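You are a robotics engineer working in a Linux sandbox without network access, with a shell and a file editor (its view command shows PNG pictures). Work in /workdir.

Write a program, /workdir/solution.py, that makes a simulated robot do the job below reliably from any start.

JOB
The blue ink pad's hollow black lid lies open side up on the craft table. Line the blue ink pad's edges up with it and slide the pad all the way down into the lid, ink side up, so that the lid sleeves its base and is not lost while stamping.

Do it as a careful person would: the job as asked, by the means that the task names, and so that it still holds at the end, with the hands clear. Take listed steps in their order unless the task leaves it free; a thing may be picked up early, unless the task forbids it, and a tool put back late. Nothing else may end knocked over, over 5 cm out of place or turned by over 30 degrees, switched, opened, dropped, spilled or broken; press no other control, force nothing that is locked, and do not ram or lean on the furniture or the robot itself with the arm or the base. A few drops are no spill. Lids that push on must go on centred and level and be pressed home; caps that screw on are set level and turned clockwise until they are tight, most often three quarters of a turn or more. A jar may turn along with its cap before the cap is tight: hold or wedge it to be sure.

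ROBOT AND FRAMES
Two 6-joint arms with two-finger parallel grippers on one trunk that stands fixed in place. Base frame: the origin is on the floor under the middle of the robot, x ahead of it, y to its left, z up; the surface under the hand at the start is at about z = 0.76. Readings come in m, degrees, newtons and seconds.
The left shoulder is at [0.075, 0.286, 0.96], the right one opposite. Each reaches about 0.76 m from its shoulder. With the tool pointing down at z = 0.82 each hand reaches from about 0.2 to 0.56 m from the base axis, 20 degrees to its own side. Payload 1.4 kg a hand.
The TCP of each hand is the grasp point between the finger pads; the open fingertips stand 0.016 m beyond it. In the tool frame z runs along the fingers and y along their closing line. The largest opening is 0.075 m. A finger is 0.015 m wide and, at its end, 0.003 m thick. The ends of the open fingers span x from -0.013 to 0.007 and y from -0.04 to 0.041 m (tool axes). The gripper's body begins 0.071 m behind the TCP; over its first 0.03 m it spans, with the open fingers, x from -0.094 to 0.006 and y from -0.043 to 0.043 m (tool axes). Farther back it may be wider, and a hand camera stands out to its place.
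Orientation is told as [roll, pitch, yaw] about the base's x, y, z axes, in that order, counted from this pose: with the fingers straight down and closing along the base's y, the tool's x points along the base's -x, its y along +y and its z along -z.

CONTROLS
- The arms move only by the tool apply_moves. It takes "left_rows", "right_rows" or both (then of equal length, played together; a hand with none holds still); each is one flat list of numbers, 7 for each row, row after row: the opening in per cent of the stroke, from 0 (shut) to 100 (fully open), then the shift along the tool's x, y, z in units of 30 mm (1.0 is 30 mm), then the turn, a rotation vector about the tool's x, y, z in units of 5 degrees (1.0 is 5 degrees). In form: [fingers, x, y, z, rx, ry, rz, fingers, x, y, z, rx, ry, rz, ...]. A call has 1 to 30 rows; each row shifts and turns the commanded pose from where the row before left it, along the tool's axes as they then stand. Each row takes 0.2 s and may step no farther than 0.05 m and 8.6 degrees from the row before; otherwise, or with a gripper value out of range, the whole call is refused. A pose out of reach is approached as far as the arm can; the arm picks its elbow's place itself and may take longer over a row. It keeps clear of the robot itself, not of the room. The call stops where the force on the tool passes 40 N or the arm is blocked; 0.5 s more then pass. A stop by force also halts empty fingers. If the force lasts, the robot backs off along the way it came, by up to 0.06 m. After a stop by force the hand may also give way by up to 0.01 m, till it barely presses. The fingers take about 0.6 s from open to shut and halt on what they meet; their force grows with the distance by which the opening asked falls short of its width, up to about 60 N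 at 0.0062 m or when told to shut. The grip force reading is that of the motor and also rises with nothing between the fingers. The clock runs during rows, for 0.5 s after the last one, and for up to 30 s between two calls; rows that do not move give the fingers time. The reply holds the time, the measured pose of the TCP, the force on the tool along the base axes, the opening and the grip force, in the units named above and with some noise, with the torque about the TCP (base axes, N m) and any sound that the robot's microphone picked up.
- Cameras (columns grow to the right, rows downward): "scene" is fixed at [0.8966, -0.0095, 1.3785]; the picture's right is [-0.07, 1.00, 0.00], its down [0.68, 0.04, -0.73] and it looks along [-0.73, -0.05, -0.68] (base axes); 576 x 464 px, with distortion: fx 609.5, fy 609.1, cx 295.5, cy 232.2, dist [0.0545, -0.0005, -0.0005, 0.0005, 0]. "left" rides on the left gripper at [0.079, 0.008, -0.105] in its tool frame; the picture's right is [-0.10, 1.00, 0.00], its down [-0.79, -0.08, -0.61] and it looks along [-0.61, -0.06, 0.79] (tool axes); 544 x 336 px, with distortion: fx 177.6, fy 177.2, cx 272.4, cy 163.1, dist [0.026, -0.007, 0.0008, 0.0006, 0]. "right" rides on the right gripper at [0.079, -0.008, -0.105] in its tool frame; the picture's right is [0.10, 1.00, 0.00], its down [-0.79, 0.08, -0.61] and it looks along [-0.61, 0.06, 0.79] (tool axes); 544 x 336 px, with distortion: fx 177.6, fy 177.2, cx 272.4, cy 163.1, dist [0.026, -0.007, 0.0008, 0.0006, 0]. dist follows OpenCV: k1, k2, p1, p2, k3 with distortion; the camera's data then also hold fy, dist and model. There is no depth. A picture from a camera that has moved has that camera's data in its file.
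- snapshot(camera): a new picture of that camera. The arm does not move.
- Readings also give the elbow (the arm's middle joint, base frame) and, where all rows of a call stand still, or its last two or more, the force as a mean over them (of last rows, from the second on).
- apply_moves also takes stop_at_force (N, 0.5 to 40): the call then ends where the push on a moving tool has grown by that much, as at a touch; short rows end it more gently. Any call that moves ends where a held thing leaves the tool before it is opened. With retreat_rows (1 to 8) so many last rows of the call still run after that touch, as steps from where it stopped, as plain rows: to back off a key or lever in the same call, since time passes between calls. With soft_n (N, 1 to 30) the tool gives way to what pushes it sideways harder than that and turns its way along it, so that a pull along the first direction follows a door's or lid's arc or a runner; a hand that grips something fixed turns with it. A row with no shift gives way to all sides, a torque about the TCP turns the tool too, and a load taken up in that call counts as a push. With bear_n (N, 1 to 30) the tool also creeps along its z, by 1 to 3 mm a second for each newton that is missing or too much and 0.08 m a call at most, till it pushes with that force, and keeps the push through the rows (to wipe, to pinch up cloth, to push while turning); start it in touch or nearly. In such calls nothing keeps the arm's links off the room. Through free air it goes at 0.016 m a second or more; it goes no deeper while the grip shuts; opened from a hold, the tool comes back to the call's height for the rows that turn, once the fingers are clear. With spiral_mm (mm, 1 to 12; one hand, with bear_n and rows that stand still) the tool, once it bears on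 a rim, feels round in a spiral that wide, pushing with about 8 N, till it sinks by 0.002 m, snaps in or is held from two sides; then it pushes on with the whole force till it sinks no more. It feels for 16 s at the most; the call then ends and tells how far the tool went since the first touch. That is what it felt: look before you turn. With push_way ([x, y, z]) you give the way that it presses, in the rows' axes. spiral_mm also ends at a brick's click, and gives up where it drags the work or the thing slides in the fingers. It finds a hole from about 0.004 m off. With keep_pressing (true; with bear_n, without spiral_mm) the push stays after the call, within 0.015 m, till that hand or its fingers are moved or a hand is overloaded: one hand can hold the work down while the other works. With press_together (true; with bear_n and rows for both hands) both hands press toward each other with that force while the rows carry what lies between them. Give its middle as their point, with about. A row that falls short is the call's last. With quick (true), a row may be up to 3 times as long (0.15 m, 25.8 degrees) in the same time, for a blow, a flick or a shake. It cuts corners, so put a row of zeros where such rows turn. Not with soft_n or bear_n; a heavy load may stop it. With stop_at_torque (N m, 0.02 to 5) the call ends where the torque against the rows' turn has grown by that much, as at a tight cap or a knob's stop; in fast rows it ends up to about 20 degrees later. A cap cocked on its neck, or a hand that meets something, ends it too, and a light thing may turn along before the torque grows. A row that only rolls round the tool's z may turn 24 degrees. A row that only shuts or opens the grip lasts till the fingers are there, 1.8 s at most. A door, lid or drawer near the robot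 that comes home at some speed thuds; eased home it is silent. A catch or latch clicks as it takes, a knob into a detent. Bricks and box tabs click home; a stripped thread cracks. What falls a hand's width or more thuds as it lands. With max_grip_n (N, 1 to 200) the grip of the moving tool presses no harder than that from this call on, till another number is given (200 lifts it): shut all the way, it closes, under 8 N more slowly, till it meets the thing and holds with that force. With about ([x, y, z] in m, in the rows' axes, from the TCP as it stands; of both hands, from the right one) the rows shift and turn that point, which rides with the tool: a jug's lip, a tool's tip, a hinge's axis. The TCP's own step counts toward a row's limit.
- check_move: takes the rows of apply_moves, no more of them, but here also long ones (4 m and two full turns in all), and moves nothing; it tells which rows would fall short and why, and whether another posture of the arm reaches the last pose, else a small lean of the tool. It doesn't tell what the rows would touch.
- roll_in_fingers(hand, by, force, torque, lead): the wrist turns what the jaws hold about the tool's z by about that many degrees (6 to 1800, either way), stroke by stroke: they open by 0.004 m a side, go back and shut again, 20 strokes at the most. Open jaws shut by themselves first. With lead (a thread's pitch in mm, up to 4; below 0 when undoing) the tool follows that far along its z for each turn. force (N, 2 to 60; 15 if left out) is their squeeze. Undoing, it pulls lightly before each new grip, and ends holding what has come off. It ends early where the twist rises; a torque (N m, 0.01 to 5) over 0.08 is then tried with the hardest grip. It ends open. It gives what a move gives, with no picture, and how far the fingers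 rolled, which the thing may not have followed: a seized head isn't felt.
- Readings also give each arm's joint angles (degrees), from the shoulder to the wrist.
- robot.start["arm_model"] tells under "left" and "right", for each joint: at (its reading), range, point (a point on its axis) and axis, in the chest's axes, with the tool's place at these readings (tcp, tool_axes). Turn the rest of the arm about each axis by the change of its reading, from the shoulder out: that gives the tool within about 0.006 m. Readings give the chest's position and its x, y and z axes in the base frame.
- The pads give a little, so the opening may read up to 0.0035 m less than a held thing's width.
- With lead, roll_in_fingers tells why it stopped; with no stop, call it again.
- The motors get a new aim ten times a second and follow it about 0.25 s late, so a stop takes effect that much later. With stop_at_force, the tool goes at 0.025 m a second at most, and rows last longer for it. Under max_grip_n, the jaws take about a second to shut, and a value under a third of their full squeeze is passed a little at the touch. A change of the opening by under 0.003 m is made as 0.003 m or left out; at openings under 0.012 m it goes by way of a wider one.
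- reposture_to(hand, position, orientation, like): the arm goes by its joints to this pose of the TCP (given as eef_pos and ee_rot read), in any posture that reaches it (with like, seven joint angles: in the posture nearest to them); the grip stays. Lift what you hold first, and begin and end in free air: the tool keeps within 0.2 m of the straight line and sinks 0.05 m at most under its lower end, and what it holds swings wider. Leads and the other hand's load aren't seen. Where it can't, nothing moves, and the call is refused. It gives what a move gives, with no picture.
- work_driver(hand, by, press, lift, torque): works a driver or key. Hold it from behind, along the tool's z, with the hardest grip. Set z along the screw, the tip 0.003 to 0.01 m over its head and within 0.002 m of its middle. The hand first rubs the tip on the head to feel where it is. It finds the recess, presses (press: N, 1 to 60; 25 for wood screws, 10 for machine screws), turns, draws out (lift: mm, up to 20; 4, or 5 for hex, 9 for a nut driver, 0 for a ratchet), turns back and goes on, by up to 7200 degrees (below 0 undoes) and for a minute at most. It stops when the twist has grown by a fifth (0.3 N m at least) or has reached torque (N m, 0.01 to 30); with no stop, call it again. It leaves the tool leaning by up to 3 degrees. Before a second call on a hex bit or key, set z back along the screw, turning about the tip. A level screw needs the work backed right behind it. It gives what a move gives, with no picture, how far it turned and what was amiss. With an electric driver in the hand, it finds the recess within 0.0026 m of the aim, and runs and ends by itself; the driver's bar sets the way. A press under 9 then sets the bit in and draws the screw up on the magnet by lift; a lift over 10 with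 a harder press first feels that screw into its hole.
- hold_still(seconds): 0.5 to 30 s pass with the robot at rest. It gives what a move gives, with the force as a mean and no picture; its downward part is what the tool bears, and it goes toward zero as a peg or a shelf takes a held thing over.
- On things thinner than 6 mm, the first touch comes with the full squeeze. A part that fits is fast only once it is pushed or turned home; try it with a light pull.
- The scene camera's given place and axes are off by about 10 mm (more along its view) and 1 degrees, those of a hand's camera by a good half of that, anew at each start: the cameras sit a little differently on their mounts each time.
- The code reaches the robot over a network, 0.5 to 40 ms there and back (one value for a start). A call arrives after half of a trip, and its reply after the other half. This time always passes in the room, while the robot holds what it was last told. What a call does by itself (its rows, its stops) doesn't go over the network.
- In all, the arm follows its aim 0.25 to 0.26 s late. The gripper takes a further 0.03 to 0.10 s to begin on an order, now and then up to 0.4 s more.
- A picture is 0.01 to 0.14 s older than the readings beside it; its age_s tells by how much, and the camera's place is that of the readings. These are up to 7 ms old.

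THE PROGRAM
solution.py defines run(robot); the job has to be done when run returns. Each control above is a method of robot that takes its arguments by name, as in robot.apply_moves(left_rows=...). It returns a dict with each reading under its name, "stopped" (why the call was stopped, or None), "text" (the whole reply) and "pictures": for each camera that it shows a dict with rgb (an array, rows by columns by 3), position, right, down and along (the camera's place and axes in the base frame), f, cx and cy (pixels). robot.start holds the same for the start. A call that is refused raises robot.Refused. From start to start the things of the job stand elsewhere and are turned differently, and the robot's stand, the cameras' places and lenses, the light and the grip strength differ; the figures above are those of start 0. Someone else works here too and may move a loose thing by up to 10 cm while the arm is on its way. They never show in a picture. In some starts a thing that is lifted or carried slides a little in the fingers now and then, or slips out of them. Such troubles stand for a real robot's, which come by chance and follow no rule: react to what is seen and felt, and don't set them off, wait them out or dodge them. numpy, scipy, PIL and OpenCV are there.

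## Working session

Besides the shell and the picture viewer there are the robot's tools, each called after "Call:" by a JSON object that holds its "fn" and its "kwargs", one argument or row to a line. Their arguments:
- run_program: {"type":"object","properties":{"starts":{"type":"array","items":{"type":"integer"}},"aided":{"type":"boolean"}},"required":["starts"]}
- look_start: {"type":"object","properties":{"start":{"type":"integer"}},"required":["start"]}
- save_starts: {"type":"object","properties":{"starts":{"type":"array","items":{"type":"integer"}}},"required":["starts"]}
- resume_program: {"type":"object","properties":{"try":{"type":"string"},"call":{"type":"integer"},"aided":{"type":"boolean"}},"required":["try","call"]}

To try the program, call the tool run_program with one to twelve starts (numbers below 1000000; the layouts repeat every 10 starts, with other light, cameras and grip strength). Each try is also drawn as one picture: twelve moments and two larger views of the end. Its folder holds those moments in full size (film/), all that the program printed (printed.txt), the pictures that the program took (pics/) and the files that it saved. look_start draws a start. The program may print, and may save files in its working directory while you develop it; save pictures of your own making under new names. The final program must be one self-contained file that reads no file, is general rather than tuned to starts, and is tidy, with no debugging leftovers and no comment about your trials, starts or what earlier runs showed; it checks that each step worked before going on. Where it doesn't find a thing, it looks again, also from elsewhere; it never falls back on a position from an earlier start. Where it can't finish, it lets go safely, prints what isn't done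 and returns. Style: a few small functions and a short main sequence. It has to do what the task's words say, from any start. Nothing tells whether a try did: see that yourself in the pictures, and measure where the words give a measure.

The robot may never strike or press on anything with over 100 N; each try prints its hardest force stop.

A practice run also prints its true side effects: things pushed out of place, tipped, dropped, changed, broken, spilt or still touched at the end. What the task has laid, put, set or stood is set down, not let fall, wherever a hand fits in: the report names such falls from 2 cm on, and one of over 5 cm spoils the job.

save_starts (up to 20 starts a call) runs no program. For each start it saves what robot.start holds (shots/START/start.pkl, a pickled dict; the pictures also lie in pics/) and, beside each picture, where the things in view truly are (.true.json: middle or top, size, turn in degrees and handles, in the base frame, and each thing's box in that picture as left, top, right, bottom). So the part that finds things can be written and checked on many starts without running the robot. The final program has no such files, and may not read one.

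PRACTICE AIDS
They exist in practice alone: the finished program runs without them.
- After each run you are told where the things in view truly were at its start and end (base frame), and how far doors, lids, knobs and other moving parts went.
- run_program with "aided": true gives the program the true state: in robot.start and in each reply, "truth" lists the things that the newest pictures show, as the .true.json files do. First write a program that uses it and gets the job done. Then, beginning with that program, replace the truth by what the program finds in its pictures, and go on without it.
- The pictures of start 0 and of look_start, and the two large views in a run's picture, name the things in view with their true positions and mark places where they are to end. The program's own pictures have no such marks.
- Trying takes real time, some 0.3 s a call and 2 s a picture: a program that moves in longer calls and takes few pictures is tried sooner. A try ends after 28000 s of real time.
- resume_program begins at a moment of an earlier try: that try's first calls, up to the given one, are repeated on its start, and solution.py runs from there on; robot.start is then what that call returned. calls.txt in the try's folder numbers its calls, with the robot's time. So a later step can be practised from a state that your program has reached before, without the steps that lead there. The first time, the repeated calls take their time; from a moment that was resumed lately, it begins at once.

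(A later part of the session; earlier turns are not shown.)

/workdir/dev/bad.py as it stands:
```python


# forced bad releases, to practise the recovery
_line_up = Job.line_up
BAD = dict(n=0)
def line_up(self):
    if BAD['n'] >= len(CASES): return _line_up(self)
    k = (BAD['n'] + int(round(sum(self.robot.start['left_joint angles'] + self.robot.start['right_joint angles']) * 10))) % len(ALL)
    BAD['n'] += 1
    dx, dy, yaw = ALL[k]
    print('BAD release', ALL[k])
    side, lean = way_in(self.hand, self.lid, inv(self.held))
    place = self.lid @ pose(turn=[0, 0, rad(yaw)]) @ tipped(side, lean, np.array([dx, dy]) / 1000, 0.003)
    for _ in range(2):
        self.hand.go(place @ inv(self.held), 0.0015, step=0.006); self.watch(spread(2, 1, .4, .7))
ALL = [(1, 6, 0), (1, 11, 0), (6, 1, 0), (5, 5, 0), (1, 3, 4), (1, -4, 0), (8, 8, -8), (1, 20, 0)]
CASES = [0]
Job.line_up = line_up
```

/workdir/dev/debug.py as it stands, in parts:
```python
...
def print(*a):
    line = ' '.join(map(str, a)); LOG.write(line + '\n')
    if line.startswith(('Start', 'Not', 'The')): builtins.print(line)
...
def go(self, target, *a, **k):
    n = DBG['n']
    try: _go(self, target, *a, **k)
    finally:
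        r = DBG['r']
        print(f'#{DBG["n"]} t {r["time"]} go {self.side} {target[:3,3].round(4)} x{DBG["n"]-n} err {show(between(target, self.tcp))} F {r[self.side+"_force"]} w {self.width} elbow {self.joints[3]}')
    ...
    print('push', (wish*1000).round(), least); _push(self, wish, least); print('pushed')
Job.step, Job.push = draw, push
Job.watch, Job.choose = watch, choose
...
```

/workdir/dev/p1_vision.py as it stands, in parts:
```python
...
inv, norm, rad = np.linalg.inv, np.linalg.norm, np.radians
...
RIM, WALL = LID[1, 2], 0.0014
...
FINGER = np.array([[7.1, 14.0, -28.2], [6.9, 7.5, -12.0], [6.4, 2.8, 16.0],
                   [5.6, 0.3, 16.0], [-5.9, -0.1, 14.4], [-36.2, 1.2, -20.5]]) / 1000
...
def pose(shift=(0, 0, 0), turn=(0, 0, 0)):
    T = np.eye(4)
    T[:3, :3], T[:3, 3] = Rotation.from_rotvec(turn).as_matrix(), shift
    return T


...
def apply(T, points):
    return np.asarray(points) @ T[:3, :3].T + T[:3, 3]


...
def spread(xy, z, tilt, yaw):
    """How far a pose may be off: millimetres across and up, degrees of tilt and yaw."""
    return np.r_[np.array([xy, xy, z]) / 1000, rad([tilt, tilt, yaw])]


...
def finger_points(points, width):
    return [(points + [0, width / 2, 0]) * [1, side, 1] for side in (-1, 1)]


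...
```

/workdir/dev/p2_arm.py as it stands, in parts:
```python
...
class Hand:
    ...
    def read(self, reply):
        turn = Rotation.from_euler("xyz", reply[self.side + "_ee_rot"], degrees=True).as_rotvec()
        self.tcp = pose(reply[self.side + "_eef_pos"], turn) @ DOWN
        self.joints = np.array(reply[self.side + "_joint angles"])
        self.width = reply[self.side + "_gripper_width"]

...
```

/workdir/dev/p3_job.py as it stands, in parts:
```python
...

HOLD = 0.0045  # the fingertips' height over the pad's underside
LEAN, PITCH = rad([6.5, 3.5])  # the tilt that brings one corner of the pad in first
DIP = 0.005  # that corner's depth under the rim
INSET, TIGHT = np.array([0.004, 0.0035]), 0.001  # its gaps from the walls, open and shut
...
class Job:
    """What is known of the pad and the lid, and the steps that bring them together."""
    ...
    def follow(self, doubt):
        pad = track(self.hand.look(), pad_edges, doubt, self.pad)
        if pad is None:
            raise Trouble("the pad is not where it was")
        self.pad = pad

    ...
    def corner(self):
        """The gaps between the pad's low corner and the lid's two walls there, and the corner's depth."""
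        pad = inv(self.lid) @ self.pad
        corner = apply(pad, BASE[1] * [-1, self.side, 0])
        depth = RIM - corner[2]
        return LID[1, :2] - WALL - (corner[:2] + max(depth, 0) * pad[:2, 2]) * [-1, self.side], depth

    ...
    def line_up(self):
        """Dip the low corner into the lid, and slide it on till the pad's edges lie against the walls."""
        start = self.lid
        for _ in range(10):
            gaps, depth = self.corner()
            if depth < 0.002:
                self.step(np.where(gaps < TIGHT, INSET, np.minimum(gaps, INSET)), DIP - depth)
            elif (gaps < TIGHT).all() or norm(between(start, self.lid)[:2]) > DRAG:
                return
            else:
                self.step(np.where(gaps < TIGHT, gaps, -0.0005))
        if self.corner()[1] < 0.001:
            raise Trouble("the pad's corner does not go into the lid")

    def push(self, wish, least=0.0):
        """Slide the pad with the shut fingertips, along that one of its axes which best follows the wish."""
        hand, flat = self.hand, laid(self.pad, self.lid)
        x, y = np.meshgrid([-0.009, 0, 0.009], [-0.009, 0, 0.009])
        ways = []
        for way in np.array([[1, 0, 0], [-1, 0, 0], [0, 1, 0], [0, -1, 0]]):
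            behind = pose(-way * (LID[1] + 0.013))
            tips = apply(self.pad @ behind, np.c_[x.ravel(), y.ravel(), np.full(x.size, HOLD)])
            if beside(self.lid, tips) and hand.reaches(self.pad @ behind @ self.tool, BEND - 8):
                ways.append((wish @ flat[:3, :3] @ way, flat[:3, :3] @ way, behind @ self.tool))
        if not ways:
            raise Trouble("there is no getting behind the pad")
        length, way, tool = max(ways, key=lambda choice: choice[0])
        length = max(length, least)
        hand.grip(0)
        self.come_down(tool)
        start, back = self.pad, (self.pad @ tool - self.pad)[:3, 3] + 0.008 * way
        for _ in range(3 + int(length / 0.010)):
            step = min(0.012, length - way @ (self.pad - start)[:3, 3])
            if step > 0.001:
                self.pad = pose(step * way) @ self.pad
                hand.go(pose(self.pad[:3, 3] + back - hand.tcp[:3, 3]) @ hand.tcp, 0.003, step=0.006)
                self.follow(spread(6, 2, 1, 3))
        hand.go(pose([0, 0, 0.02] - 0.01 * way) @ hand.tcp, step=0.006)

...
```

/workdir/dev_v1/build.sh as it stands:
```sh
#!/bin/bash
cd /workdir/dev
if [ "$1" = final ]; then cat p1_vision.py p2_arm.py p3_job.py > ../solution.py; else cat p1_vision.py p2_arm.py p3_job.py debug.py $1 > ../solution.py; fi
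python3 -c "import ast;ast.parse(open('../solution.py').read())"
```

```bash
cd /workdir; python3 dev/ov.py 015_start9 232,253,255,619 3 2>&1 | tail -3; grep -n "snap" runs/015_start9/log.txt | sed -n 95,125p | cut -c1-230
```

```text
    im=cv2.resize(fs[0]['picture']['rgb'][...,::-1],None,fx=S,fy=S,interpolation=cv2.INTER_CUBIC);allp=[]
                  ~~^^^
IndexError: list index out of range
686:  #282 snap left ink pad: [0.626, 0.157, 0.773] yaw -104.0 tilt 5 z [0.761, 0.784] ink pad lid: [0.626, 0.157, 0.765] yaw -105.0 tilt 0 z [0.76, 0.77]
694:  #286 snap left ink pad: [0.626, 0.157, 0.773] yaw -104.0 tilt 5 z [0.761, 0.784] ink pad lid: [0.626, 0.157, 0.765] yaw -105.0 tilt 0 z [0.76, 0.77]
698:  #288 snap left ink pad: [0.626, 0.157, 0.773] yaw -104.0 tilt 5 z [0.761, 0.784] ink pad lid: [0.626, 0.157, 0.765] yaw -105.0 tilt 0 z [0.76, 0.77]
714:  #290 snap left ink pad: [0.626, 0.157, 0.773] yaw -104.0 tilt 5 z [0.761, 0.784] ink pad lid: [0.626, 0.157, 0.765] yaw -105.0 tilt 0 z [0.76, 0.77]
731:  #295 snap left ink pad: [0.626, 0.157, 0.773] yaw -104.0 tilt 5 z [0.761, 0.784] ink pad lid: [0.626, 0.157, 0.765] yaw -105.0 tilt 0 z [0.76, 0.77]
736:  #299 snap left ink pad: [0.626, 0.157, 0.773] yaw -104.0 tilt 5 z [0.761, 0.784] ink pad lid: [0.626, 0.157, 0.765] yaw -105.0 tilt 0 z [0.76, 0.77]
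741:  #301 snap left ink pad: [0.626, 0.157, 0.773] yaw -104.0 tilt 5 z [0.761, 0.784] ink pad lid: [0.626, 0.157, 0.765] yaw -105.0 tilt 0 z [0.76, 0.77]
746:  #304 snap left ink pad: [0.626, 0.157, 0.773] yaw -104.0 tilt 5 z [0.761, 0.784] ink pad lid: [0.626, 0.157, 0.765] yaw -105.0 tilt 0 z [0.76, 0.77]
751:  #311 snap left ink pad: [0.626, 0.157, 0.773] yaw -104.0 tilt 5 z [0.761, 0.784] ink pad lid: [0.626, 0.157, 0.765] yaw -105.0 tilt 0 z [0.76, 0.77]
756:  #313 snap left ink pad: [0.626, 0.157, 0.773] yaw -104.0 tilt 5 z [0.761, 0.784] ink pad lid: [0.626, 0.157, 0.765] yaw -105.0 tilt 0 z [0.76, 0.77]
761:  #315 snap left ink pad: [0.626, 0.157, 0.773] yaw -104.0 tilt 5 z [0.761, 0.784] ink pad lid: [0.626, 0.157, 0.765] yaw -105.0 tilt 0 z [0.76, 0.77]
766:  #317 snap left ink pad: [0.626, 0.157, 0.773] yaw -104.0 tilt 5 z [0.761, 0.784] ink pad lid: [0.626, 0.157, 0.765] yaw -105.0 tilt 0 z [0.76, 0.77]
774:  #322 snap left ink pad: [0.626, 0.157, 0.773] yaw -104.0 tilt 5 z [0.761, 0.784] ink pad lid: [0.626, 0.157, 0.765] yaw -105.0 tilt 0 z [0.76, 0.77]
778:  #324 snap left ink pad: [0.626, 0.157, 0.773] yaw -104.0 tilt 5 z [0.761, 0.784] ink pad lid: [0.626, 0.157, 0.765] yaw -105.0 tilt 0 z [0.76, 0.77]
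794:  #326 snap left ink pad: [0.626, 0.157, 0.773] yaw -104.0 tilt 5 z [0.761, 0.784] ink pad lid: [0.626, 0.157, 0.765] yaw -105.0 tilt 0 z [0.76, 0.77]
811:  #331 snap left ink pad: [0.626, 0.157, 0.773] yaw -104.0 tilt 5 z [0.761, 0.784] ink pad lid: [0.626, 0.157, 0.765] yaw -105.0 tilt 0 z [0.76, 0.77]
816:  #333 snap left ink pad: [0.626, 0.157, 0.773] yaw -104.0 tilt 5 z [0.761, 0.784] ink pad lid: [0.626, 0.157, 0.765] yaw -105.0 tilt 0 z [0.76, 0.77]
821:  #335 snap left ink pad: [0.626, 0.157, 0.773] yaw -104.0 tilt 5 z [0.761, 0.784] ink pad lid: [0.626, 0.157, 0.765] yaw -105.0 tilt 0 z [0.76, 0.77]
826:  #337 snap left ink pad: [0.626, 0.157, 0.773] yaw -104.0 tilt 5 z [0.761, 0.784] ink pad lid: [0.626, 0.157, 0.765] yaw -105.0 tilt 0 z [0.76, 0.77]
831:  #342 snap left ink pad: [0.626, 0.157, 0.773] yaw -104.0 tilt 5 z [0.761, 0.784] ink pad lid: [0.626, 0.157, 0.765] yaw -105.0 tilt 0 z [0.76, 0.77]
836:  #345 snap left ink pad: [0.626, 0.157, 0.773] yaw -104.0 tilt 5 z [0.761, 0.784] ink pad lid: [0.626, 0.157, 0.765] yaw -105.0 tilt 0 z [0.76, 0.77]
844:  #350 snap left ink pad: [0.626, 0.157, 0.773] yaw -104.0 tilt 5 z [0.761, 0.784] ink pad lid: [0.626, 0.157, 0.765] yaw -105.0 tilt 0 z [0.76, 0.77]
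848:  #352 snap left ink pad: [0.626, 0.157, 0.773] yaw -104.0 tilt 5 z [0.761, 0.784] ink pad lid: [0.626, 0.157, 0.765] yaw -105.0 tilt 0 z [0.76, 0.77]
864:  #354 snap left ink pad: [0.626, 0.157, 0.773] yaw -104.0 tilt 5 z [0.761, 0.784] ink pad lid: [0.626, 0.157, 0.765] yaw -105.0 tilt 0 z [0.76, 0.77]
881:  #358 snap left ink pad: [0.626, 0.157, 0.773] yaw -104.0 tilt 5 z [0.761, 0.784] ink pad lid: [0.626, 0.157, 0.765] yaw -105.0 tilt 0 z [0.76, 0.77]
886:  #361 snap left ink pad: [0.626, 0.157, 0.773] yaw -104.0 tilt 5 z [0.761, 0.784] ink pad lid: [0.626, 0.157, 0.765] yaw -105.0 tilt 0 z [0.76, 0.77]
891:  #363 snap left ink pad: [0.626, 0.157, 0.773] yaw -104.0 tilt 5 z [0.761, 0.784] ink pad lid: [0.626, 0.157, 0.765] yaw -105.0 tilt 0 z [0.76, 0.77]
896:  #365 snap left ink pad: [0.626, 0.157, 0.773] yaw -104.0 tilt 5 z [0.761, 0.784] ink pad lid: [0.626, 0.157, 0.765] yaw -105.0 tilt 0 z [0.76, 0.77]
901:  #372 snap left ink pad: [0.626, 0.157, 0.773] yaw -104.0 tilt 5 z [0.761, 0.784] ink pad lid: [0.626, 0.157, 0.765] yaw -105.0 tilt 0 z [0.76, 0.77]
906:  #376 snap left ink pad: [0.626, 0.157, 0.773] yaw -104.0 tilt 5 z [0.761, 0.784] ink pad lid: [0.626, 0.157, 0.765] yaw -105.0 tilt 0 z [0.76, 0.77]
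911:  #378 snap left ink pad: [0.626, 0.157, 0.773] yaw -104.0 tilt 5 z [0.761, 0.784] ink pad lid: [0.626, 0.157, 0.765] yaw -105.0 tilt 0 z [0.76, 0.77]
```

View /workdir/runs/015_start9/film.png

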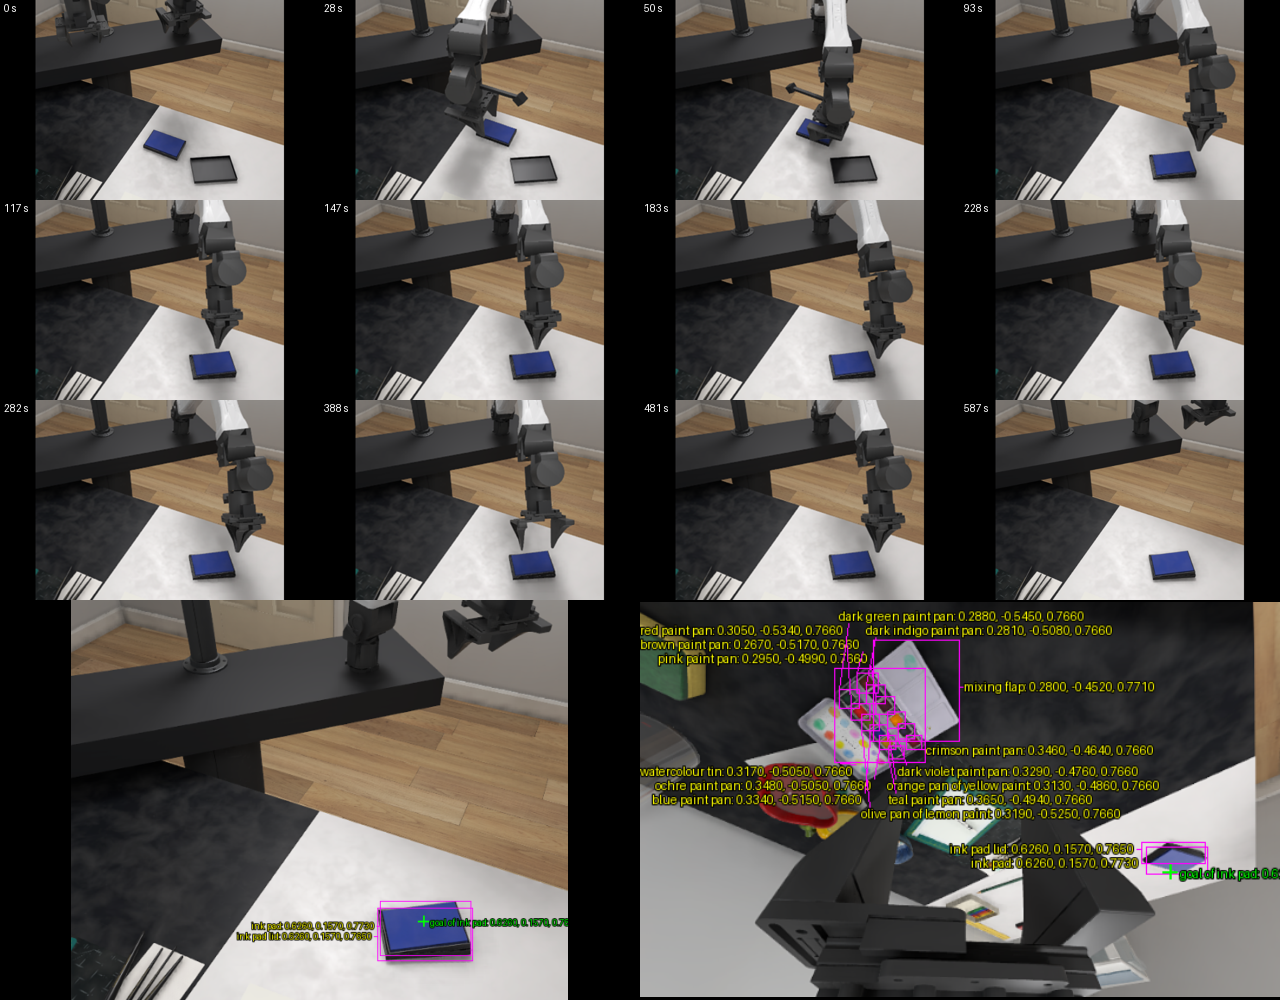

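```bash
cd /workdir; for d in runs/013_* runs/014_* runs/015_*; do echo == $d; python3 - $d <<'E'
import sys,re
L=open(sys.argv[1]+'/log.txt').read().splitlines()
for i,l in enumerate(L):
    if l.startswith('grip 0') and float(l.split()[2])>0.05:
        gos=[k for k in range(i) if ' go ' in L[k] and L[k].startswith('#')][-1]
        fits=[x for x in L[gos:i] if 'fit' in x]
        best=max(fits,key=lambda x:int(x.split()[4])*float(x.split()[6]))
        ch=[x for x in L[:i] if x.startswith('choose')][-1]
        w=[x for x in L[i:] if '# watch' in x][:1]
        print(' plan',re.sub(' +',' ',ch[ch.rfind('[',0,ch.rfind('[')):]),'| err',re.sub(' +',' ',L[gos].split('err')[1].split('F')[0]),'| fit',re.sub(' +',' ',best.split('moved')[1]),'| H',re.sub(' +',' ',w[0].split('tool in pad')[1]) if w else None)
E
done
```

```text
== runs/013_start20
 plan [ 5.5 0. -21.2] [ 0. -20. 0.] | err  [ 0.8 -0. -0.3] [-0.1 0.2 0.1]  | fit  [ 0. -0.2 -0.1] [ 0. -0. -0.1] | H  [ 6.2 0.2 -20.7] [ -0.2 -19.7 0.1]
== runs/013_start26
 plan [ 0. 0. -20.5] [0. 0. 0.] | err  [-0. -0.3 -0.9] [ 0.1 -0.2 0. ]  | fit  [ 0.1 0.2 -0.4] [-0.3 -0. -0.1] | H  [ 0. -0. -21.] [ 0. -0.2 -0. ]
== runs/013_start29
 plan [ 0. 0. -20.5] [0. 0. 0.] | err  [-0.5 -0. 0.4] [ 0.1 -0.1 -0.3]  | fit  [-0.3 0.3 -0.1] [0.1 0. 0.1] | H  [ -0.2 -0.3 -23.5] [ 0.3 0. -0.3]
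== runs/014_start20
 plan [ -5.5 0. -21.2] [ 0. 20. 0.] | err  [ 0.4 -0.5 -0.6] [-0.4 0.1 -0. ]  | fit  [-0.1 -0.1 0.1] [-0.1 -0.2 0.1] | H  [ -5.9 -0.1 -22.1] [-0.3 20.4 -0. ]
 plan [ -2.8 0. -21.1] [ 0. 10. 0.] | err  [ 0.3 -0.8 -0.9] [0.3 0.1 0.1]  | fit  [-0.4 0.3 -0.3] [-0.1 -0. 0. ] | H  [ -3.3 0.3 -21.7] [ 0.2 10.9 -0.1]
== runs/014_start21
 plan [ 5.5 0. -21.2] [ 0. -20. 0.] | err  [ 0.8 -0.4 -0.4] [-0.2 0.7 0.1]  | fit  [-0.1 -0.3 -0.2] [ 0. -0. -0.] | H  [ 5.9 0. -21.3] [ -0.1 -19.5 0. ]
== runs/014_start22
 plan [ 0. 0. -20.5] [0. 0. 0.] | err  [-0.4 0. 0.5] [-0.1 -0. -0.2]  | fit  [ 0.1 -0.2 0. ] [0.1 0. 0.1] | H  [ -0.3 -0.5 -19.3] [ 0.1 -0.1 -0.2]
== runs/014_start23
 plan [ 8. 0. -20.9] [ 0. -30. 0.] | err  [-1.1 -0.2 -0.3] [-0.1 0.5 0.1]  | fit  [ 0.1 -0.4 0.3] [-0.1 -0. -0.1] | H  [ 6.4 0.5 -20.6] [ -0. -29.7 -0.1]
== runs/014_start26
 plan [ 0. 0. -20.5] [0. 0. 0.] | err  [-0.8 0.4 0.6] [-0. 0.1 -0.1]  | fit  [ 1.2 -0.4 0.3] [0. 0. 0.1] | H  [ 0.9 -0.1 -20.2] [-0. -0. -0.]
== runs/014_start29
 plan [ 2.8 0. -21.1] [ 0. -10. 0.] | err  [-0.1 1. -0.5] [-0.1 -0.2 0. ]  | fit  [-0.1 0.1 0.1] [-0.1 -0. -0. ] | H  [ 3.3 -1.2 -21.3] [ -0.4 -10.2 -0.6]
== runs/015_start0
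 plan [ 5.5 0. -21.2] [ 0. -20. 0.] | err  [-0.2 0.5 0.6] [-0.1 0.2 -0. ]  | fit  [ 0.2 -0.3 0.3] [-0.1 0. -0.1] | H  [ 4.2 0.1 -21.2] [ -0.1 -19.8 0.1]
 plan [ 8. 0. -20.9] [ 0. -30. 0.] | err  [-0.7 -0.3 -0.6] [ 0.4 -0.3 -0.3]  | fit  [-0. -0.1 -0. ] [-0. 0. 0.] | H None
== runs/015_start1
 plan [ 5.5 0. -21.2] [ 0. -20. 0.] | err  [0.9 0.1 0.5] [ 0.3 -0.2 -0. ]  | fit  [ 0.1 -0.4 0.4] [-0. 0. -0.1] | H  [ 6.3 0.2 -19.8] [ 0.4 -20.3 0.1]
 plan [ 44. 0. -20.9] [ 0. -30. 0.] | err  [-0.5 -0.6 -0.9] [ 0.2 -0.3 -0.3]  | fit  [ 0.7 0.4 -0.1] [ 0.4 -0.1 0.2] | H  [ 7. 0.3 -20.3] [ 0.3 -30. -0. ]
 plan [ 8. 0. -20.9] [ 0. -30. 0.] | err  [ 0.3 -0.4 0.3] [ 0.4 0.2 -0.1]  | fit  [-1.1 0.4 -0.1] [ 0.1 0.1 -0.1] | H  [ 7. 0.3 -20.3] [ 0.3 -30. -0. ]
== runs/015_start12
 plan [ 0. 0. -20.5] [0. 0. 0.] | err  [ 0.2 -0.2 0.2] [ 0.1 -0.2 -0. ]  | fit  [ 0.1 0.4 -0.2] [ 0.1 0.1 -0. ] | H  [ 0.3 -0.5 -20.4] [ 0.2 -0.3 0.1]
 plan [ 0. 0. -20.5] [0. 0. 0.] | err  [-0.2 -1.1 0.3] [ 0.4 -0. -0. ]  | fit  [-0.1 0.4 0.2] [ 0.3 -0. 0.1] | H  [ -0.3 -0.1 -20. ] [ 0.5 -0.1 -0. ]
== runs/015_start4
 plan [ 0. 0. -20.5] [0. 0. 0.] | err  [0.4 0.5 1.1] [-0.3 0.1 -0.1]  | fit  [0.1 0.7 0.3] [0.1 0.1 0.1] | H  [ -0.4 -0. -21. ] [-0.1 0.1 -0.2]
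 plan [ 0. 0. -20.5] [0. 0. 0.] | err  [-0.1 0.4 -0.3] [ 0. 0. -0.1]  | fit  [ 0.1 0.3 -0.1] [-0.1 -0. -0. ] | H  [ -0.4 -0. -21. ] [-0.1 0.1 -0.2]
 plan [-24. 0. -20.5] [0. 0. 0.] | err  [-0.6 0.5 0.3] [-0.5 0.1 -0.1]  | fit  [ 0. -0.1 0.6] [0.1 0.2 0.1] | H  [-25.8 -0.5 -19.3] [-0.5 2.4 -0. ]
== runs/015_start6
 plan [ 0. 0. -20.5] [0. 0. 0.] | err  [ 0.8 -0.3 0.8] [-0.3 -0. 0.1]  | fit  [ 0.1 0.2 -0. ] [-0. 0. 0.] | H  [ 0.9 -0.3 -21.3] [-0.2 0.7 -0.1]
 plan [ 0. 0. -20.5] [0. 0. 0.] | err  [ 0.5 -0.2 0. ] [ 0.2 -0. 0.1]  | fit  [ 0.2 0. -0.1] [ 0.2 -0.1 0. ] | H  [ 0.5 -0.3 -21.1] [0.4 0.1 0. ]
== runs/015_start7
 plan [ 0. 0. -20.5] [0. 0. 0.] | err  [-0.1 0.3 -1.2] [ 0. -0.3 0.3]  | fit  [ 0.1 0. -0.2] [0. 0. 0.1] | H  [ -0.1 -0.2 -21.6] [ 0.1 -0.2 0.2]
 plan [ -2.8 0. -21.1] [ 0. 10. 0.] | err  [ 0.5 -0.7 -0.1] [ 0.5 -0. 0.1]  | fit  [-0.3 0.3 -0.3] [-0.1 0. -0.1] | H  [ -2.7 0. -20.5] [ 0.3 10.3 -0.1]
== runs/015_start9
 plan [ 0. 0. -20.5] [0. 0. 0.] | err  [0.4 0.5 0.8] [0. 0.2 0. ]  | fit  [-0.4 -0.4 -0.2] [ 0.1 -0.1 -0. ] | H  [ 0.1 -0.2 -17.9] [ 0. -0.1 -0.1]
```

```bash
cd /workdir; cp -r dev dev_v3; python3 - <<'E'
p='/workdir/dev/p3_job.py';s=open(p).read()
old=s[s.index("        start, back = self.pad, (self.pad @ tool"):s.index("        hand.go(pose([0, 0, 0.02] - 0.01 * way)")]
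new='''        start, target = self.pad, pose(0.008 * way) @ self.pad @ tool
        for _ in range(4 + int(length / 0.010)):
            slid = (self.pad - start)[:3, 3]
            step = min(0.012, length - way @ slid)
            if step < 0.001 or slid[2] < -0.0025:
                break
            self.pad, target = pose(step * way) @ self.pad, pose(step * way) @ target
            hand.go(target, 0.003, step=0.006)
            self.follow(spread(6, 3, 3, 3))
'''
s=s.replace(old,new)
old=s[s.index("        start = self.lid\n"):s.index("            elif (gaps < TIGHT).all()")]
new='''        start = self.lid
        tips = apply(inv(self.lid) @ self.hand.tcp, np.vstack(finger_points(FINGER, self.hand.width)))
        room = tips[:, 2].min() - RIM + self.corner()[1]
        dip = np.clip(room - 0.002, 0.003, DIP)
        for _ in range(10):
            gaps, depth = self.corner()
            if depth < 0.002:
                self.step(np.where(gaps < TIGHT, INSET, np.minimum(gaps, INSET)), dip - depth)
'''
s=s.replace(old,new)
s=s.replace("HOLD = 0.0045","HOLD = 0.005")
open(p,'w').write(s)
p='/workdir/dev/debug.py';s=open(p).read()
s=s.replace("Job.step, Job.push = draw, push","""_lu = Job.line_up
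def lu(self):
    tips = apply(inv(self.lid) @ self.hand.tcp, np.vstack(finger_points(FINGER, self.hand.width)))
    print('room', round(1000*(tips[:, 2].min() - RIM + self.corner()[1]), 1)); _lu(self)
Job.step, Job.push, Job.line_up = draw, push, lu""")
open(p,'w').write(s)
E
dev/build.sh bad.py; python3 - <<'E'
import pickle,glob
import os
for f in sorted(glob.glob('/workdir/shots/*/start.pkl')):
    s=pickle.load(open(f,'rb'))
    print(f.split('/')[-2], int(round(sum(s['left_joint angles']+s['right_joint angles'])*10))%8, end='; ')
E
```

```text
0 1; 1 7; 10 2; 11 0; 12 5; 13 3; 14 3; 15 0; 16 0; 17 5; 18 3; 19 2; 2 7; 3 1; 4 3; 5 1; 6 0; 7 4; 8 3; 9 2; 
```

Call:
{"fn": "run_program", "kwargs": {
  "starts": [9,39,49,59,1,4,25,28],
  "aided": true
}}

```text
start 9: the program ran to its end; ended at 91 s after 76 calls; force stops 0; side effects: none; picture: runs/016_start9/film.png
truly, at the start (base frame, m): ink pad middle [0.516, 0.064, 0.767], turned -135.0 degrees; ink pad lid middle [0.636, 0.156, 0.765], turned -105.0 degrees; bottom-edge tape strip middle [0.466, -0.353, 0.764], turned -121.0 degrees; fine paint brush middle [0.598, -0.211, 0.763], turned -41.0 degrees; mixing flap middle [0.28, -0.452, 0.771], turned to 180.0 degrees (shut 0.0, open 180.0); thin paint brush middle [0.606, -0.231, 0.764], turned -38.0 degrees
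truly, at the end (base frame, m): ink pad middle [0.633, 0.156, 0.768], turned -105.0 degrees; ink pad lid middle [0.633, 0.157, 0.765], turned -105.0 degrees; mixing flap middle [0.28, -0.452, 0.771], turned to 180.0 degrees (shut 0.0, open 180.0); dark violet paint pan middle [0.329, -0.476, 0.766], turned -146.0 degrees; crimson paint pan middle [0.346, -0.464, 0.766], turned -146.0 degrees; orange pan of yellow paint middle [0.313, -0.486, 0.766], turned -146.0 degrees; pink paint pan middle [0.295, -0.499, 0.766], turned -146.0 degrees; dark indigo paint pan middle [0.281, -0.508, 0.766], turned -146.0 degrees; watercolour tin middle [0.317, -0.505, 0.766], turned -146.0 degrees; brown paint pan middle [0.267, -0.517, 0.766], turned -146.0 degrees; ochre paint pan middle [0.348, -0.505, 0.766], turned -146.0 degrees; teal paint pan middle [0.365, -0.494, 0.766], turned -146.0 degrees; blue paint pan middle [0.334, -0.515, 0.766], turned -146.0 degrees; olive pan of lemon paint middle [0.319, -0.525, 0.766], turned -146.0 degrees; red paint pan middle [0.305, -0.534, 0.766], turned -146.0 degrees; dark green paint pan middle [0.288, -0.545, 0.766], turned -146.0 degrees
truly, parts that move: mixing flap turns from 0 (shut) to 180 (open) degrees: 180 at the start, 180 to 180 on the way, 180 at the end
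Starting over: the pad is not where it was.
The pad is seated in its lid.

start 39: the program ran to its end; ended at 131 s after 125 calls; force stops 0; side effects: none; picture: runs/016_start39/film.png
truly, at the start (base frame, m): ink pad middle [0.516, 0.064, 0.767], turned -135.0 degrees; ink pad lid middle [0.636, 0.156, 0.765], turned -105.0 degrees; bottom-edge tape strip middle [0.466, -0.353, 0.764], turned -121.0 degrees; fine paint brush middle [0.598, -0.211, 0.763], turned -41.0 degrees; thin paint brush middle [0.606, -0.231, 0.764], turned -38.0 degrees; thick paint brush middle [0.6, -0.251, 0.766], turned -30.0 degrees; medium paint brush middle [0.626, -0.224, 0.765], turned -45.0 degrees; left-edge tape strip middle [0.555, -0.344, 0.764], turned 149.0 degrees; narrow brush towel middle [0.629, -0.236, 0.76], its own corners [[0.574, -0.128, 0.76], [0.519, -0.185, 0.76], [0.684, -0.344, 0.762], [0.739, -0.286, 0.761]], 100% lying open; white wax crayon middle [0.524, -0.376, 0.768], turned 48.0 degrees; mixing flap middle [0.28, -0.452, 0.771], turned to 180.0 degrees (shut 0.0, open 180.0); large craft mat middle [0.516, -0.393, 0.761], turned -133.0 degrees; watercolour card middle [0.525, -0.39, 0.764], turned -121.0 degrees; small craft mat middle [0.527, -0.391, 0.762], turned -121.0 degrees; crimson paint pan middle [0.346, -0.464, 0.766], turned -146.0 degrees; dark violet paint pan middle [0.329, -0.476, 0.766], turned -146.0 degrees
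truly, at the end (base frame, m): ink pad middle [0.626, 0.161, 0.768], turned -102.0 degrees; ink pad lid middle [0.627, 0.16, 0.765], turned -102.0 degrees; mixing flap middle [0.28, -0.452, 0.771], turned to 180.0 degrees (shut 0.0, open 180.0); dark violet paint pan middle [0.329, -0.476, 0.766], turned -146.0 degrees; crimson paint pan middle [0.346, -0.464, 0.766], turned -146.0 degrees; orange pan of yellow paint middle [0.313, -0.486, 0.766], turned -146.0 degrees; pink paint pan middle [0.295, -0.499, 0.766], turned -146.0 degrees; dark indigo paint pan middle [0.281, -0.508, 0.766], turned -146.0 degrees; watercolour tin middle [0.317, -0.505, 0.766], turned -146.0 degrees; brown paint pan middle [0.267, -0.517, 0.766], turned -146.0 degrees; ochre paint pan middle [0.348, -0.505, 0.766], turned -146.0 degrees; teal paint pan middle [0.365, -0.494, 0.766], turned -146.0 degrees; blue paint pan middle [0.334, -0.515, 0.766], turned -146.0 degrees; olive pan of lemon paint middle [0.319, -0.525, 0.766], turned -146.0 degrees; red paint pan middle [0.305, -0.534, 0.766], turned -146.0 degrees; dark green paint pan middle [0.288, -0.545, 0.766], turned -146.0 degrees
truly, parts that move: mixing flap turns from 0 (shut) to 180 (open) degrees: 180 at the start, 180 to 180 on the way, 180 at the end; watercolour tin lid turns from 0 (shut) to 180 (open) degrees: 180 at the start, 180 to 180 on the way, 180 at the end
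Starting over: the pad is not where it was.
The pad is seated in its lid.

start 49: the program ran to its end; ended at 977 s after 446 calls; force stops 0; side effects: none; picture: runs/016_start49/film.png
truly, at the start (base frame, m): ink pad middle [0.516, 0.064, 0.767], turned -135.0 degrees; ink pad lid middle [0.636, 0.156, 0.765], turned -105.0 degrees; bottom-edge tape strip middle [0.466, -0.353, 0.764], turned -121.0 degrees; fine paint brush middle [0.598, -0.211, 0.763], turned -41.0 degrees; mixing flap middle [0.28, -0.452, 0.771], turned to 180.0 degrees (shut 0.0, open 180.0); thin paint brush middle [0.606, -0.231, 0.764], turned -38.0 degrees
truly, at the end (base frame, m): ink pad middle [0.643, 0.159, 0.777], turned -114.0 degrees; ink pad lid middle [0.637, 0.155, 0.765], turned -105.0 degrees; mixing flap middle [0.28, -0.452, 0.771], turned to 180.0 degrees (shut 0.0, open 180.0); dark violet paint pan middle [0.329, -0.476, 0.766], turned -146.0 degrees; crimson paint pan middle [0.346, -0.464, 0.766], turned -146.0 degrees; orange pan of yellow paint middle [0.313, -0.486, 0.766], turned -146.0 degrees; pink paint pan middle [0.295, -0.499, 0.766], turned -146.0 degrees; dark indigo paint pan middle [0.281, -0.508, 0.766], turned -146.0 degrees; watercolour tin middle [0.317, -0.505, 0.766], turned -146.0 degrees; brown paint pan middle [0.267, -0.517, 0.766], turned -146.0 degrees; ochre paint pan middle [0.348, -0.505, 0.766], turned -146.0 degrees; teal paint pan middle [0.365, -0.494, 0.766], turned -146.0 degrees; blue paint pan middle [0.334, -0.515, 0.766], turned -146.0 degrees; olive pan of lemon paint middle [0.319, -0.525, 0.766], turned -146.0 degrees; red paint pan middle [0.305, -0.534, 0.766], turned -146.0 degrees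; dark green paint pan middle [0.288, -0.545, 0.766], turned -146.0 degrees
truly, parts that move: mixing flap turns from 0 (shut) to 180 (open) degrees: 180 at the start, 180 to 180 on the way, 180 at the end
Starting over: the pad is not where it was.
Starting over: the pad is not where it was.
Starting over: the lid is not to be seen.
Starting over: the lid is not where it was.
Starting over: the lid is not where it was.
Starting over: the lid is not where it was.
Starting over: the lid is not where it was.
Starting over: the pad is not where it was.
Starting over: the lid is not where it was.
Starting over: the lid is not where it was.
Starting over: the pad is not where it was.
Starting over: the lid is not where it was.
Starting over: the lid is not where it was.
Starting over: the pad is not where it was.
Starting over: the lid is not where it was.
Starting over: the lid is not where it was.
Starting over: the lid is not where it was.
Starting over: the lid is not where it was.
Starting over: the lid is not where it was.
Not done: the pad is not seated in its lid.

start 59: the program ran to its end; ended at 129 s after 111 calls; force stops 0; side effects: none; picture: runs/016_start59/film.png
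truly, at the start (base frame, m): ink pad middle [0.516, 0.064, 0.767], turned -135.0 degrees; ink pad lid middle [0.636, 0.156, 0.765], turned -105.0 degrees; fine paint brush middle [0.598, -0.211, 0.763], turned -41.0 degrees; bottom-edge tape strip middle [0.466, -0.353, 0.764], turned -121.0 degrees; thin paint brush middle [0.606, -0.231, 0.764], turned -38.0 degrees; thick paint brush middle [0.6, -0.251, 0.766], turned -30.0 degrees; medium paint brush middle [0.626, -0.224, 0.765], turned -45.0 degrees
truly, at the end (base frame, m): ink pad middle [0.624, 0.16, 0.768], turned -104.0 degrees; ink pad lid middle [0.623, 0.16, 0.765], turned -104.0 degrees; mixing flap middle [0.281, -0.452, 0.771], turned to 180.0 degrees (shut 0.0, open 180.0); dark violet paint pan middle [0.329, -0.476, 0.766], turned -146.0 degrees; crimson paint pan middle [0.346, -0.464, 0.766], turned -146.0 degrees; orange pan of yellow paint middle [0.313, -0.486, 0.766], turned -146.0 degrees; pink paint pan middle [0.295, -0.499, 0.766], turned -146.0 degrees; dark indigo paint pan middle [0.281, -0.508, 0.766], turned -146.0 degrees; watercolour tin middle [0.317, -0.505, 0.766], turned -146.0 degrees; brown paint pan middle [0.268, -0.517, 0.766], turned -146.0 degrees; ochre paint pan middle [0.349, -0.505, 0.766], turned -146.0 degrees; teal paint pan middle [0.365, -0.494, 0.766], turned -146.0 degrees; blue paint pan middle [0.334, -0.515, 0.766], turned -146.0 degrees; olive pan of lemon paint middle [0.319, -0.525, 0.766], turned -146.0 degrees; red paint pan middle [0.305, -0.534, 0.766], turned -146.0 degrees; dark green paint pan middle [0.289, -0.545, 0.766], turned -146.0 degrees
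truly, parts that move: mixing flap turns from 0 (shut) to 180 (open) degrees: 180 at the start, 180 to 180 on the way, 180 at the end
Starting over: the pad is not where it was.
The pad is seated in its lid.

start 1: the program ran to its end; ended at 1227 s after 529 calls; force stops 0; side effects: none; picture: runs/016_start1/film.png
truly, at the start (base frame, m): ink pad middle [0.445, -0.148, 0.767], turned -135.0 degrees; ink pad lid middle [0.566, -0.057, 0.765], turned -105.0 degrees; fine paint brush middle [0.527, -0.423, 0.763], turned -41.0 degrees; thin paint brush middle [0.535, -0.443, 0.764], turned -38.0 degrees; medium paint brush middle [0.555, -0.436, 0.765], turned -45.0 degrees; thick paint brush middle [0.529, -0.463, 0.766], turned -30.0 degrees; practice card middle [0.636, -0.297, 0.76], turned -131.0 degrees; narrow brush towel middle [0.558, -0.448, 0.76], its own corners [[0.503, -0.34, 0.76], [0.448, -0.397, 0.76], [0.613, -0.556, 0.762], [0.668, -0.498, 0.761]], 100% lying open; bottom-edge tape strip middle [0.396, -0.565, 0.764], turned -121.0 degrees; left-edge tape strip middle [0.484, -0.556, 0.764], turned 149.0 degrees
truly, at the end (base frame, m): ink pad middle [0.581, -0.062, 0.774], turned -107.0 degrees; ink pad lid middle [0.565, -0.058, 0.765], turned -105.0 degrees; bottom-edge tape strip middle [0.396, -0.565, 0.764], turned -121.0 degrees; fine paint brush middle [0.527, -0.423, 0.763], turned -41.0 degrees; white wax crayon middle [0.453, -0.588, 0.768], turned 48.0 degrees; left-edge tape strip middle [0.484, -0.556, 0.764], turned 149.0 degrees; thin paint brush middle [0.535, -0.443, 0.764], turned -38.0 degrees; thick paint brush middle [0.529, -0.463, 0.766], turned -30.0 degrees; large craft mat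 middle [0.446, -0.605, 0.761], turned -133.0 degrees; mixing flap middle [0.21, -0.664, 0.771], turned to 180.0 degrees (shut 0.0, open 180.0); watercolour card middle [0.455, -0.602, 0.764], turned -121.0 degrees; small craft mat middle [0.456, -0.603, 0.762], turned -121.0 degrees; crimson paint pan middle [0.276, -0.676, 0.766], turned -146.0 degrees; medium paint brush middle [0.555, -0.436, 0.765], turned -45.0 degrees; narrow brush towel middle [0.558, -0.448, 0.76], its own corners [[0.503, -0.34, 0.76], [0.448, -0.397, 0.76], [0.613, -0.556, 0.762], [0.668, -0.498, 0.761]], 100% lying open; dark violet paint pan middle [0.258, -0.688, 0.766], turned -146.0 degrees
truly, parts that move: mixing flap turns from 0 (shut) to 180 (open) degrees: 180 at the start, 180 to 180 on the way, 180 at the end
Starting over: the lid is not where it was.
Starting over: the lid is not where it was.
Starting over: the lid is not where it was.
Starting over: the lid is not where it was.
Starting over: the lid is not where it was.
Starting over: the lid is not where it was.
Starting over: the lid is not where it was.
Starting over: the lid is not where it was.
Starting over: the lid is not where it was.
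Starting over: the lid is not where it was.
Starting over: the lid is not where it was.
Starting over: the lid is not where it was.
Starting over: the lid is not where it was.
Starting over: the lid is not where it was.
Starting over: the lid is not where it was.
Starting over: the lid is not where it was.
Starting over: the lid is not where it was.
Starting over: the lid is not where it was.
Starting over: the lid is not where it was.
Not done: the pad is not seated in its lid.

start 4: the program ran to its end; ended at 173 s after 174 calls; force stops 0; side effects: none; picture: runs/016_start4/film.png
truly, at the start (base frame, m): ink pad middle [0.41, -0.042, 0.767], turned -135.0 degrees; ink pad lid middle [0.53, 0.049, 0.765], turned -105.0 degrees; fine paint brush middle [0.492, -0.317, 0.763], turned -41.0 degrees; thin paint brush middle [0.5, -0.337, 0.764], turned -38.0 degrees; medium paint brush middle [0.52, -0.33, 0.765], turned -45.0 degrees; practice card middle [0.601, -0.191, 0.76], turned -131.0 degrees; thick paint brush middle [0.494, -0.357, 0.766], turned -30.0 degrees; narrow brush towel middle [0.523, -0.342, 0.76], its own corners [[0.468, -0.234, 0.76], [0.413, -0.291, 0.76], [0.578, -0.45, 0.762], [0.633, -0.392, 0.761]], 100% lying open; bottom-edge tape strip middle [0.36, -0.459, 0.764], turned -121.0 degrees; left-edge tape strip middle [0.449, -0.45, 0.764], turned 149.0 degrees; white wax crayon middle [0.418, -0.482, 0.768], turned 48.0 degrees; flat greeting card middle [0.686, -0.078, 0.76], turned -138.0 degrees; watercolour card middle [0.419, -0.496, 0.764], turned -121.0 degrees; large craft mat middle [0.41, -0.499, 0.761], turned -133.0 degrees; small craft mat middle [0.421, -0.497, 0.762], turned -121.0 degrees
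truly, at the end (base frame, m): ink pad middle [0.518, 0.05, 0.768], turned -105.0 degrees; ink pad lid middle [0.519, 0.05, 0.765], turned -105.0 degrees; bottom-edge tape strip middle [0.36, -0.459, 0.764], turned -121.0 degrees; white wax crayon middle [0.418, -0.482, 0.768], turned 48.0 degrees; large craft mat middle [0.41, -0.499, 0.761], turned -133.0 degrees; watercolour card middle [0.419, -0.496, 0.764], turned -121.0 degrees; small craft mat middle [0.421, -0.497, 0.762], turned -121.0 degrees; left-edge tape strip middle [0.449, -0.45, 0.764], turned 149.0 degrees; crimson paint pan middle [0.24, -0.57, 0.766], turned -146.0 degrees; right-edge tape strip middle [0.392, -0.543, 0.764], turned 149.0 degrees; mixing flap middle [0.174, -0.558, 0.771], turned to 180.0 degrees (shut 0.0, open 180.0); dark violet paint pan middle [0.223, -0.582, 0.766], turned -146.0 degrees; teal paint pan middle [0.259, -0.6, 0.766], turned -146.0 degrees; orange pan of yellow paint middle [0.207, -0.592, 0.766], turned -146.0 degrees; ochre paint pan middle [0.242, -0.611, 0.766], turned -146.0 degrees; thick paint brush middle [0.494, -0.357, 0.766], turned -30.0 degrees
truly, parts that move: mixing flap turns from 0 (shut) to 180 (open) degrees: 180 at the start, 180 to 180 on the way, 180 at the end
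Starting over: the left arm was stopped: stopped in row 11 (left hand): the held thing left the tool; the commanded pose is now the measured one.
The pad is seated in its lid.

start 25: the program ran to its end; ended at 126 s after 117 calls; force stops 0; side effects: none; picture: runs/016_start25/film.png
truly, at the start (base frame, m): ink pad middle [0.375, -0.007, 0.767], turned -135.0 degrees; ink pad lid middle [0.495, 0.085, 0.765], turned -105.0 degrees; fine paint brush middle [0.457, -0.282, 0.763], turned -41.0 degrees; thin paint brush middle [0.465, -0.302, 0.764], turned -38.0 degrees; medium paint brush middle [0.485, -0.295, 0.765], turned -45.0 degrees; practice card middle [0.566, -0.155, 0.76], turned -131.0 degrees; thick paint brush middle [0.458, -0.321, 0.766], turned -30.0 degrees; narrow brush towel middle [0.488, -0.306, 0.76], its own corners [[0.433, -0.198, 0.76], [0.378, -0.255, 0.76], [0.543, -0.414, 0.762], [0.598, -0.357, 0.761]], 100% lying open; bottom-edge tape strip middle [0.325, -0.424, 0.764], turned -121.0 degrees; left-edge tape strip middle [0.414, -0.414, 0.764], turned 149.0 degrees; white wax crayon middle [0.382, -0.446, 0.768], turned 48.0 degrees; flat greeting card middle [0.651, -0.042, 0.76], turned -138.0 degrees; watercolour card middle [0.384, -0.46, 0.764], turned -121.0 degrees; small craft mat middle [0.385, -0.462, 0.762], turned -121.0 degrees; large craft mat middle [0.375, -0.464, 0.761], turned -133.0 degrees; sketching pencil middle [0.644, -0.318, 0.763], turned -53.0 degrees
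truly, at the end (base frame, m): ink pad middle [0.492, 0.08, 0.768], turned -105.0 degrees; ink pad lid middle [0.492, 0.08, 0.765], turned -105.0 degrees; bottom-edge tape strip middle [0.325, -0.424, 0.764], turned -121.0 degrees; white wax crayon middle [0.382, -0.446, 0.768], turned 48.0 degrees; large craft mat middle [0.375, -0.464, 0.761], turned -133.0 degrees; watercolour card middle [0.384, -0.46, 0.764], turned -121.0 degrees; small craft mat middle [0.385, -0.462, 0.762], turned -121.0 degrees; right-edge tape strip middle [0.357, -0.508, 0.764], turned 149.0 degrees; left-edge tape strip middle [0.414, -0.414, 0.764], turned 149.0 degrees; crimson paint pan middle [0.205, -0.535, 0.766], turned -146.0 degrees; teal paint pan middle [0.224, -0.564, 0.766], turned -146.0 degrees; mixing flap middle [0.139, -0.522, 0.771], turned to 180.0 degrees (shut 0.0, open 180.0); ochre paint pan middle [0.207, -0.575, 0.766], turned -146.0 degrees; top-edge tape strip middle [0.443, -0.496, 0.764], turned -121.0 degrees; blue paint pan middle [0.192, -0.585, 0.766], turned -146.0 degrees; thick paint brush middle [0.458, -0.321, 0.766], turned -30.0 degrees
truly, parts that move: mixing flap turns from 0 (shut) to 180 (open) degrees: 180 at the start, 180 to 180 on the way, 180 at the end
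Starting over: the pad is not where it was.
The pad is seated in its lid.

start 28: the program ran to its end; ended at 180 s after 195 calls; force stops 0; side effects: none; picture: runs/016_start28/film.png
truly, at the start (base frame, m): ink pad middle [0.445, -0.148, 0.767], turned -135.0 degrees; ink pad lid middle [0.566, -0.057, 0.765], turned -105.0 degrees; fine paint brush middle [0.527, -0.423, 0.763], turned -41.0 degrees; thin paint brush middle [0.535, -0.443, 0.764], turned -38.0 degrees; practice card middle [0.636, -0.297, 0.76], turned -131.0 degrees; medium paint brush middle [0.555, -0.436, 0.765], turned -45.0 degrees; thick paint brush middle [0.529, -0.463, 0.766], turned -30.0 degrees; narrow brush towel middle [0.558, -0.448, 0.76], its own corners [[0.503, -0.34, 0.76], [0.448, -0.397, 0.76], [0.613, -0.556, 0.762], [0.668, -0.498, 0.761]], 100% lying open; bottom-edge tape strip middle [0.396, -0.565, 0.764], turned -121.0 degrees; left-edge tape strip middle [0.484, -0.556, 0.764], turned 149.0 degrees; flat greeting card middle [0.721, -0.184, 0.76], turned -138.0 degrees; white wax crayon middle [0.453, -0.588, 0.768], turned 48.0 degrees
truly, at the end (base frame, m): ink pad middle [0.562, -0.057, 0.768], turned -105.0 degrees; ink pad lid middle [0.563, -0.056, 0.765], turned -105.0 degrees; bottom-edge tape strip middle [0.396, -0.565, 0.764], turned -121.0 degrees; fine paint brush middle [0.527, -0.423, 0.763], turned -41.0 degrees; white wax crayon middle [0.453, -0.588, 0.768], turned 48.0 degrees; left-edge tape strip middle [0.484, -0.556, 0.764], turned 149.0 degrees; thin paint brush middle [0.535, -0.443, 0.764], turned -38.0 degrees; thick paint brush middle [0.529, -0.463, 0.766], turned -30.0 degrees; large craft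 mat middle [0.446, -0.605, 0.761], turned -133.0 degrees; mixing flap middle [0.21, -0.664, 0.771], turned to 180.0 degrees (shut 0.0, open 180.0); watercolour card middle [0.455, -0.602, 0.764], turned -121.0 degrees; small craft mat middle [0.456, -0.603, 0.762], turned -121.0 degrees; crimson paint pan middle [0.276, -0.676, 0.766], turned -146.0 degrees; medium paint brush middle [0.555, -0.436, 0.765], turned -45.0 degrees; narrow brush towel middle [0.558, -0.448, 0.76], its own corners [[0.503, -0.34, 0.76], [0.448, -0.397, 0.76], [0.613, -0.556, 0.762], [0.668, -0.498, 0.761]], 100% lying open; dark violet paint pan middle [0.258, -0.688, 0.766], turned -146.0 degrees
truly, parts that move: mixing flap turns from 0 (shut) to 180 (open) degrees: 180 at the start, 180 to 180 on the way, 180 at the end
Starting over: the right arm was stopped: stopped in row 17 (right hand): the held thing left the tool; the commanded pose is now the measured one.
Starting over: the pad is not where it was.
The pad is seated in its lid.
```

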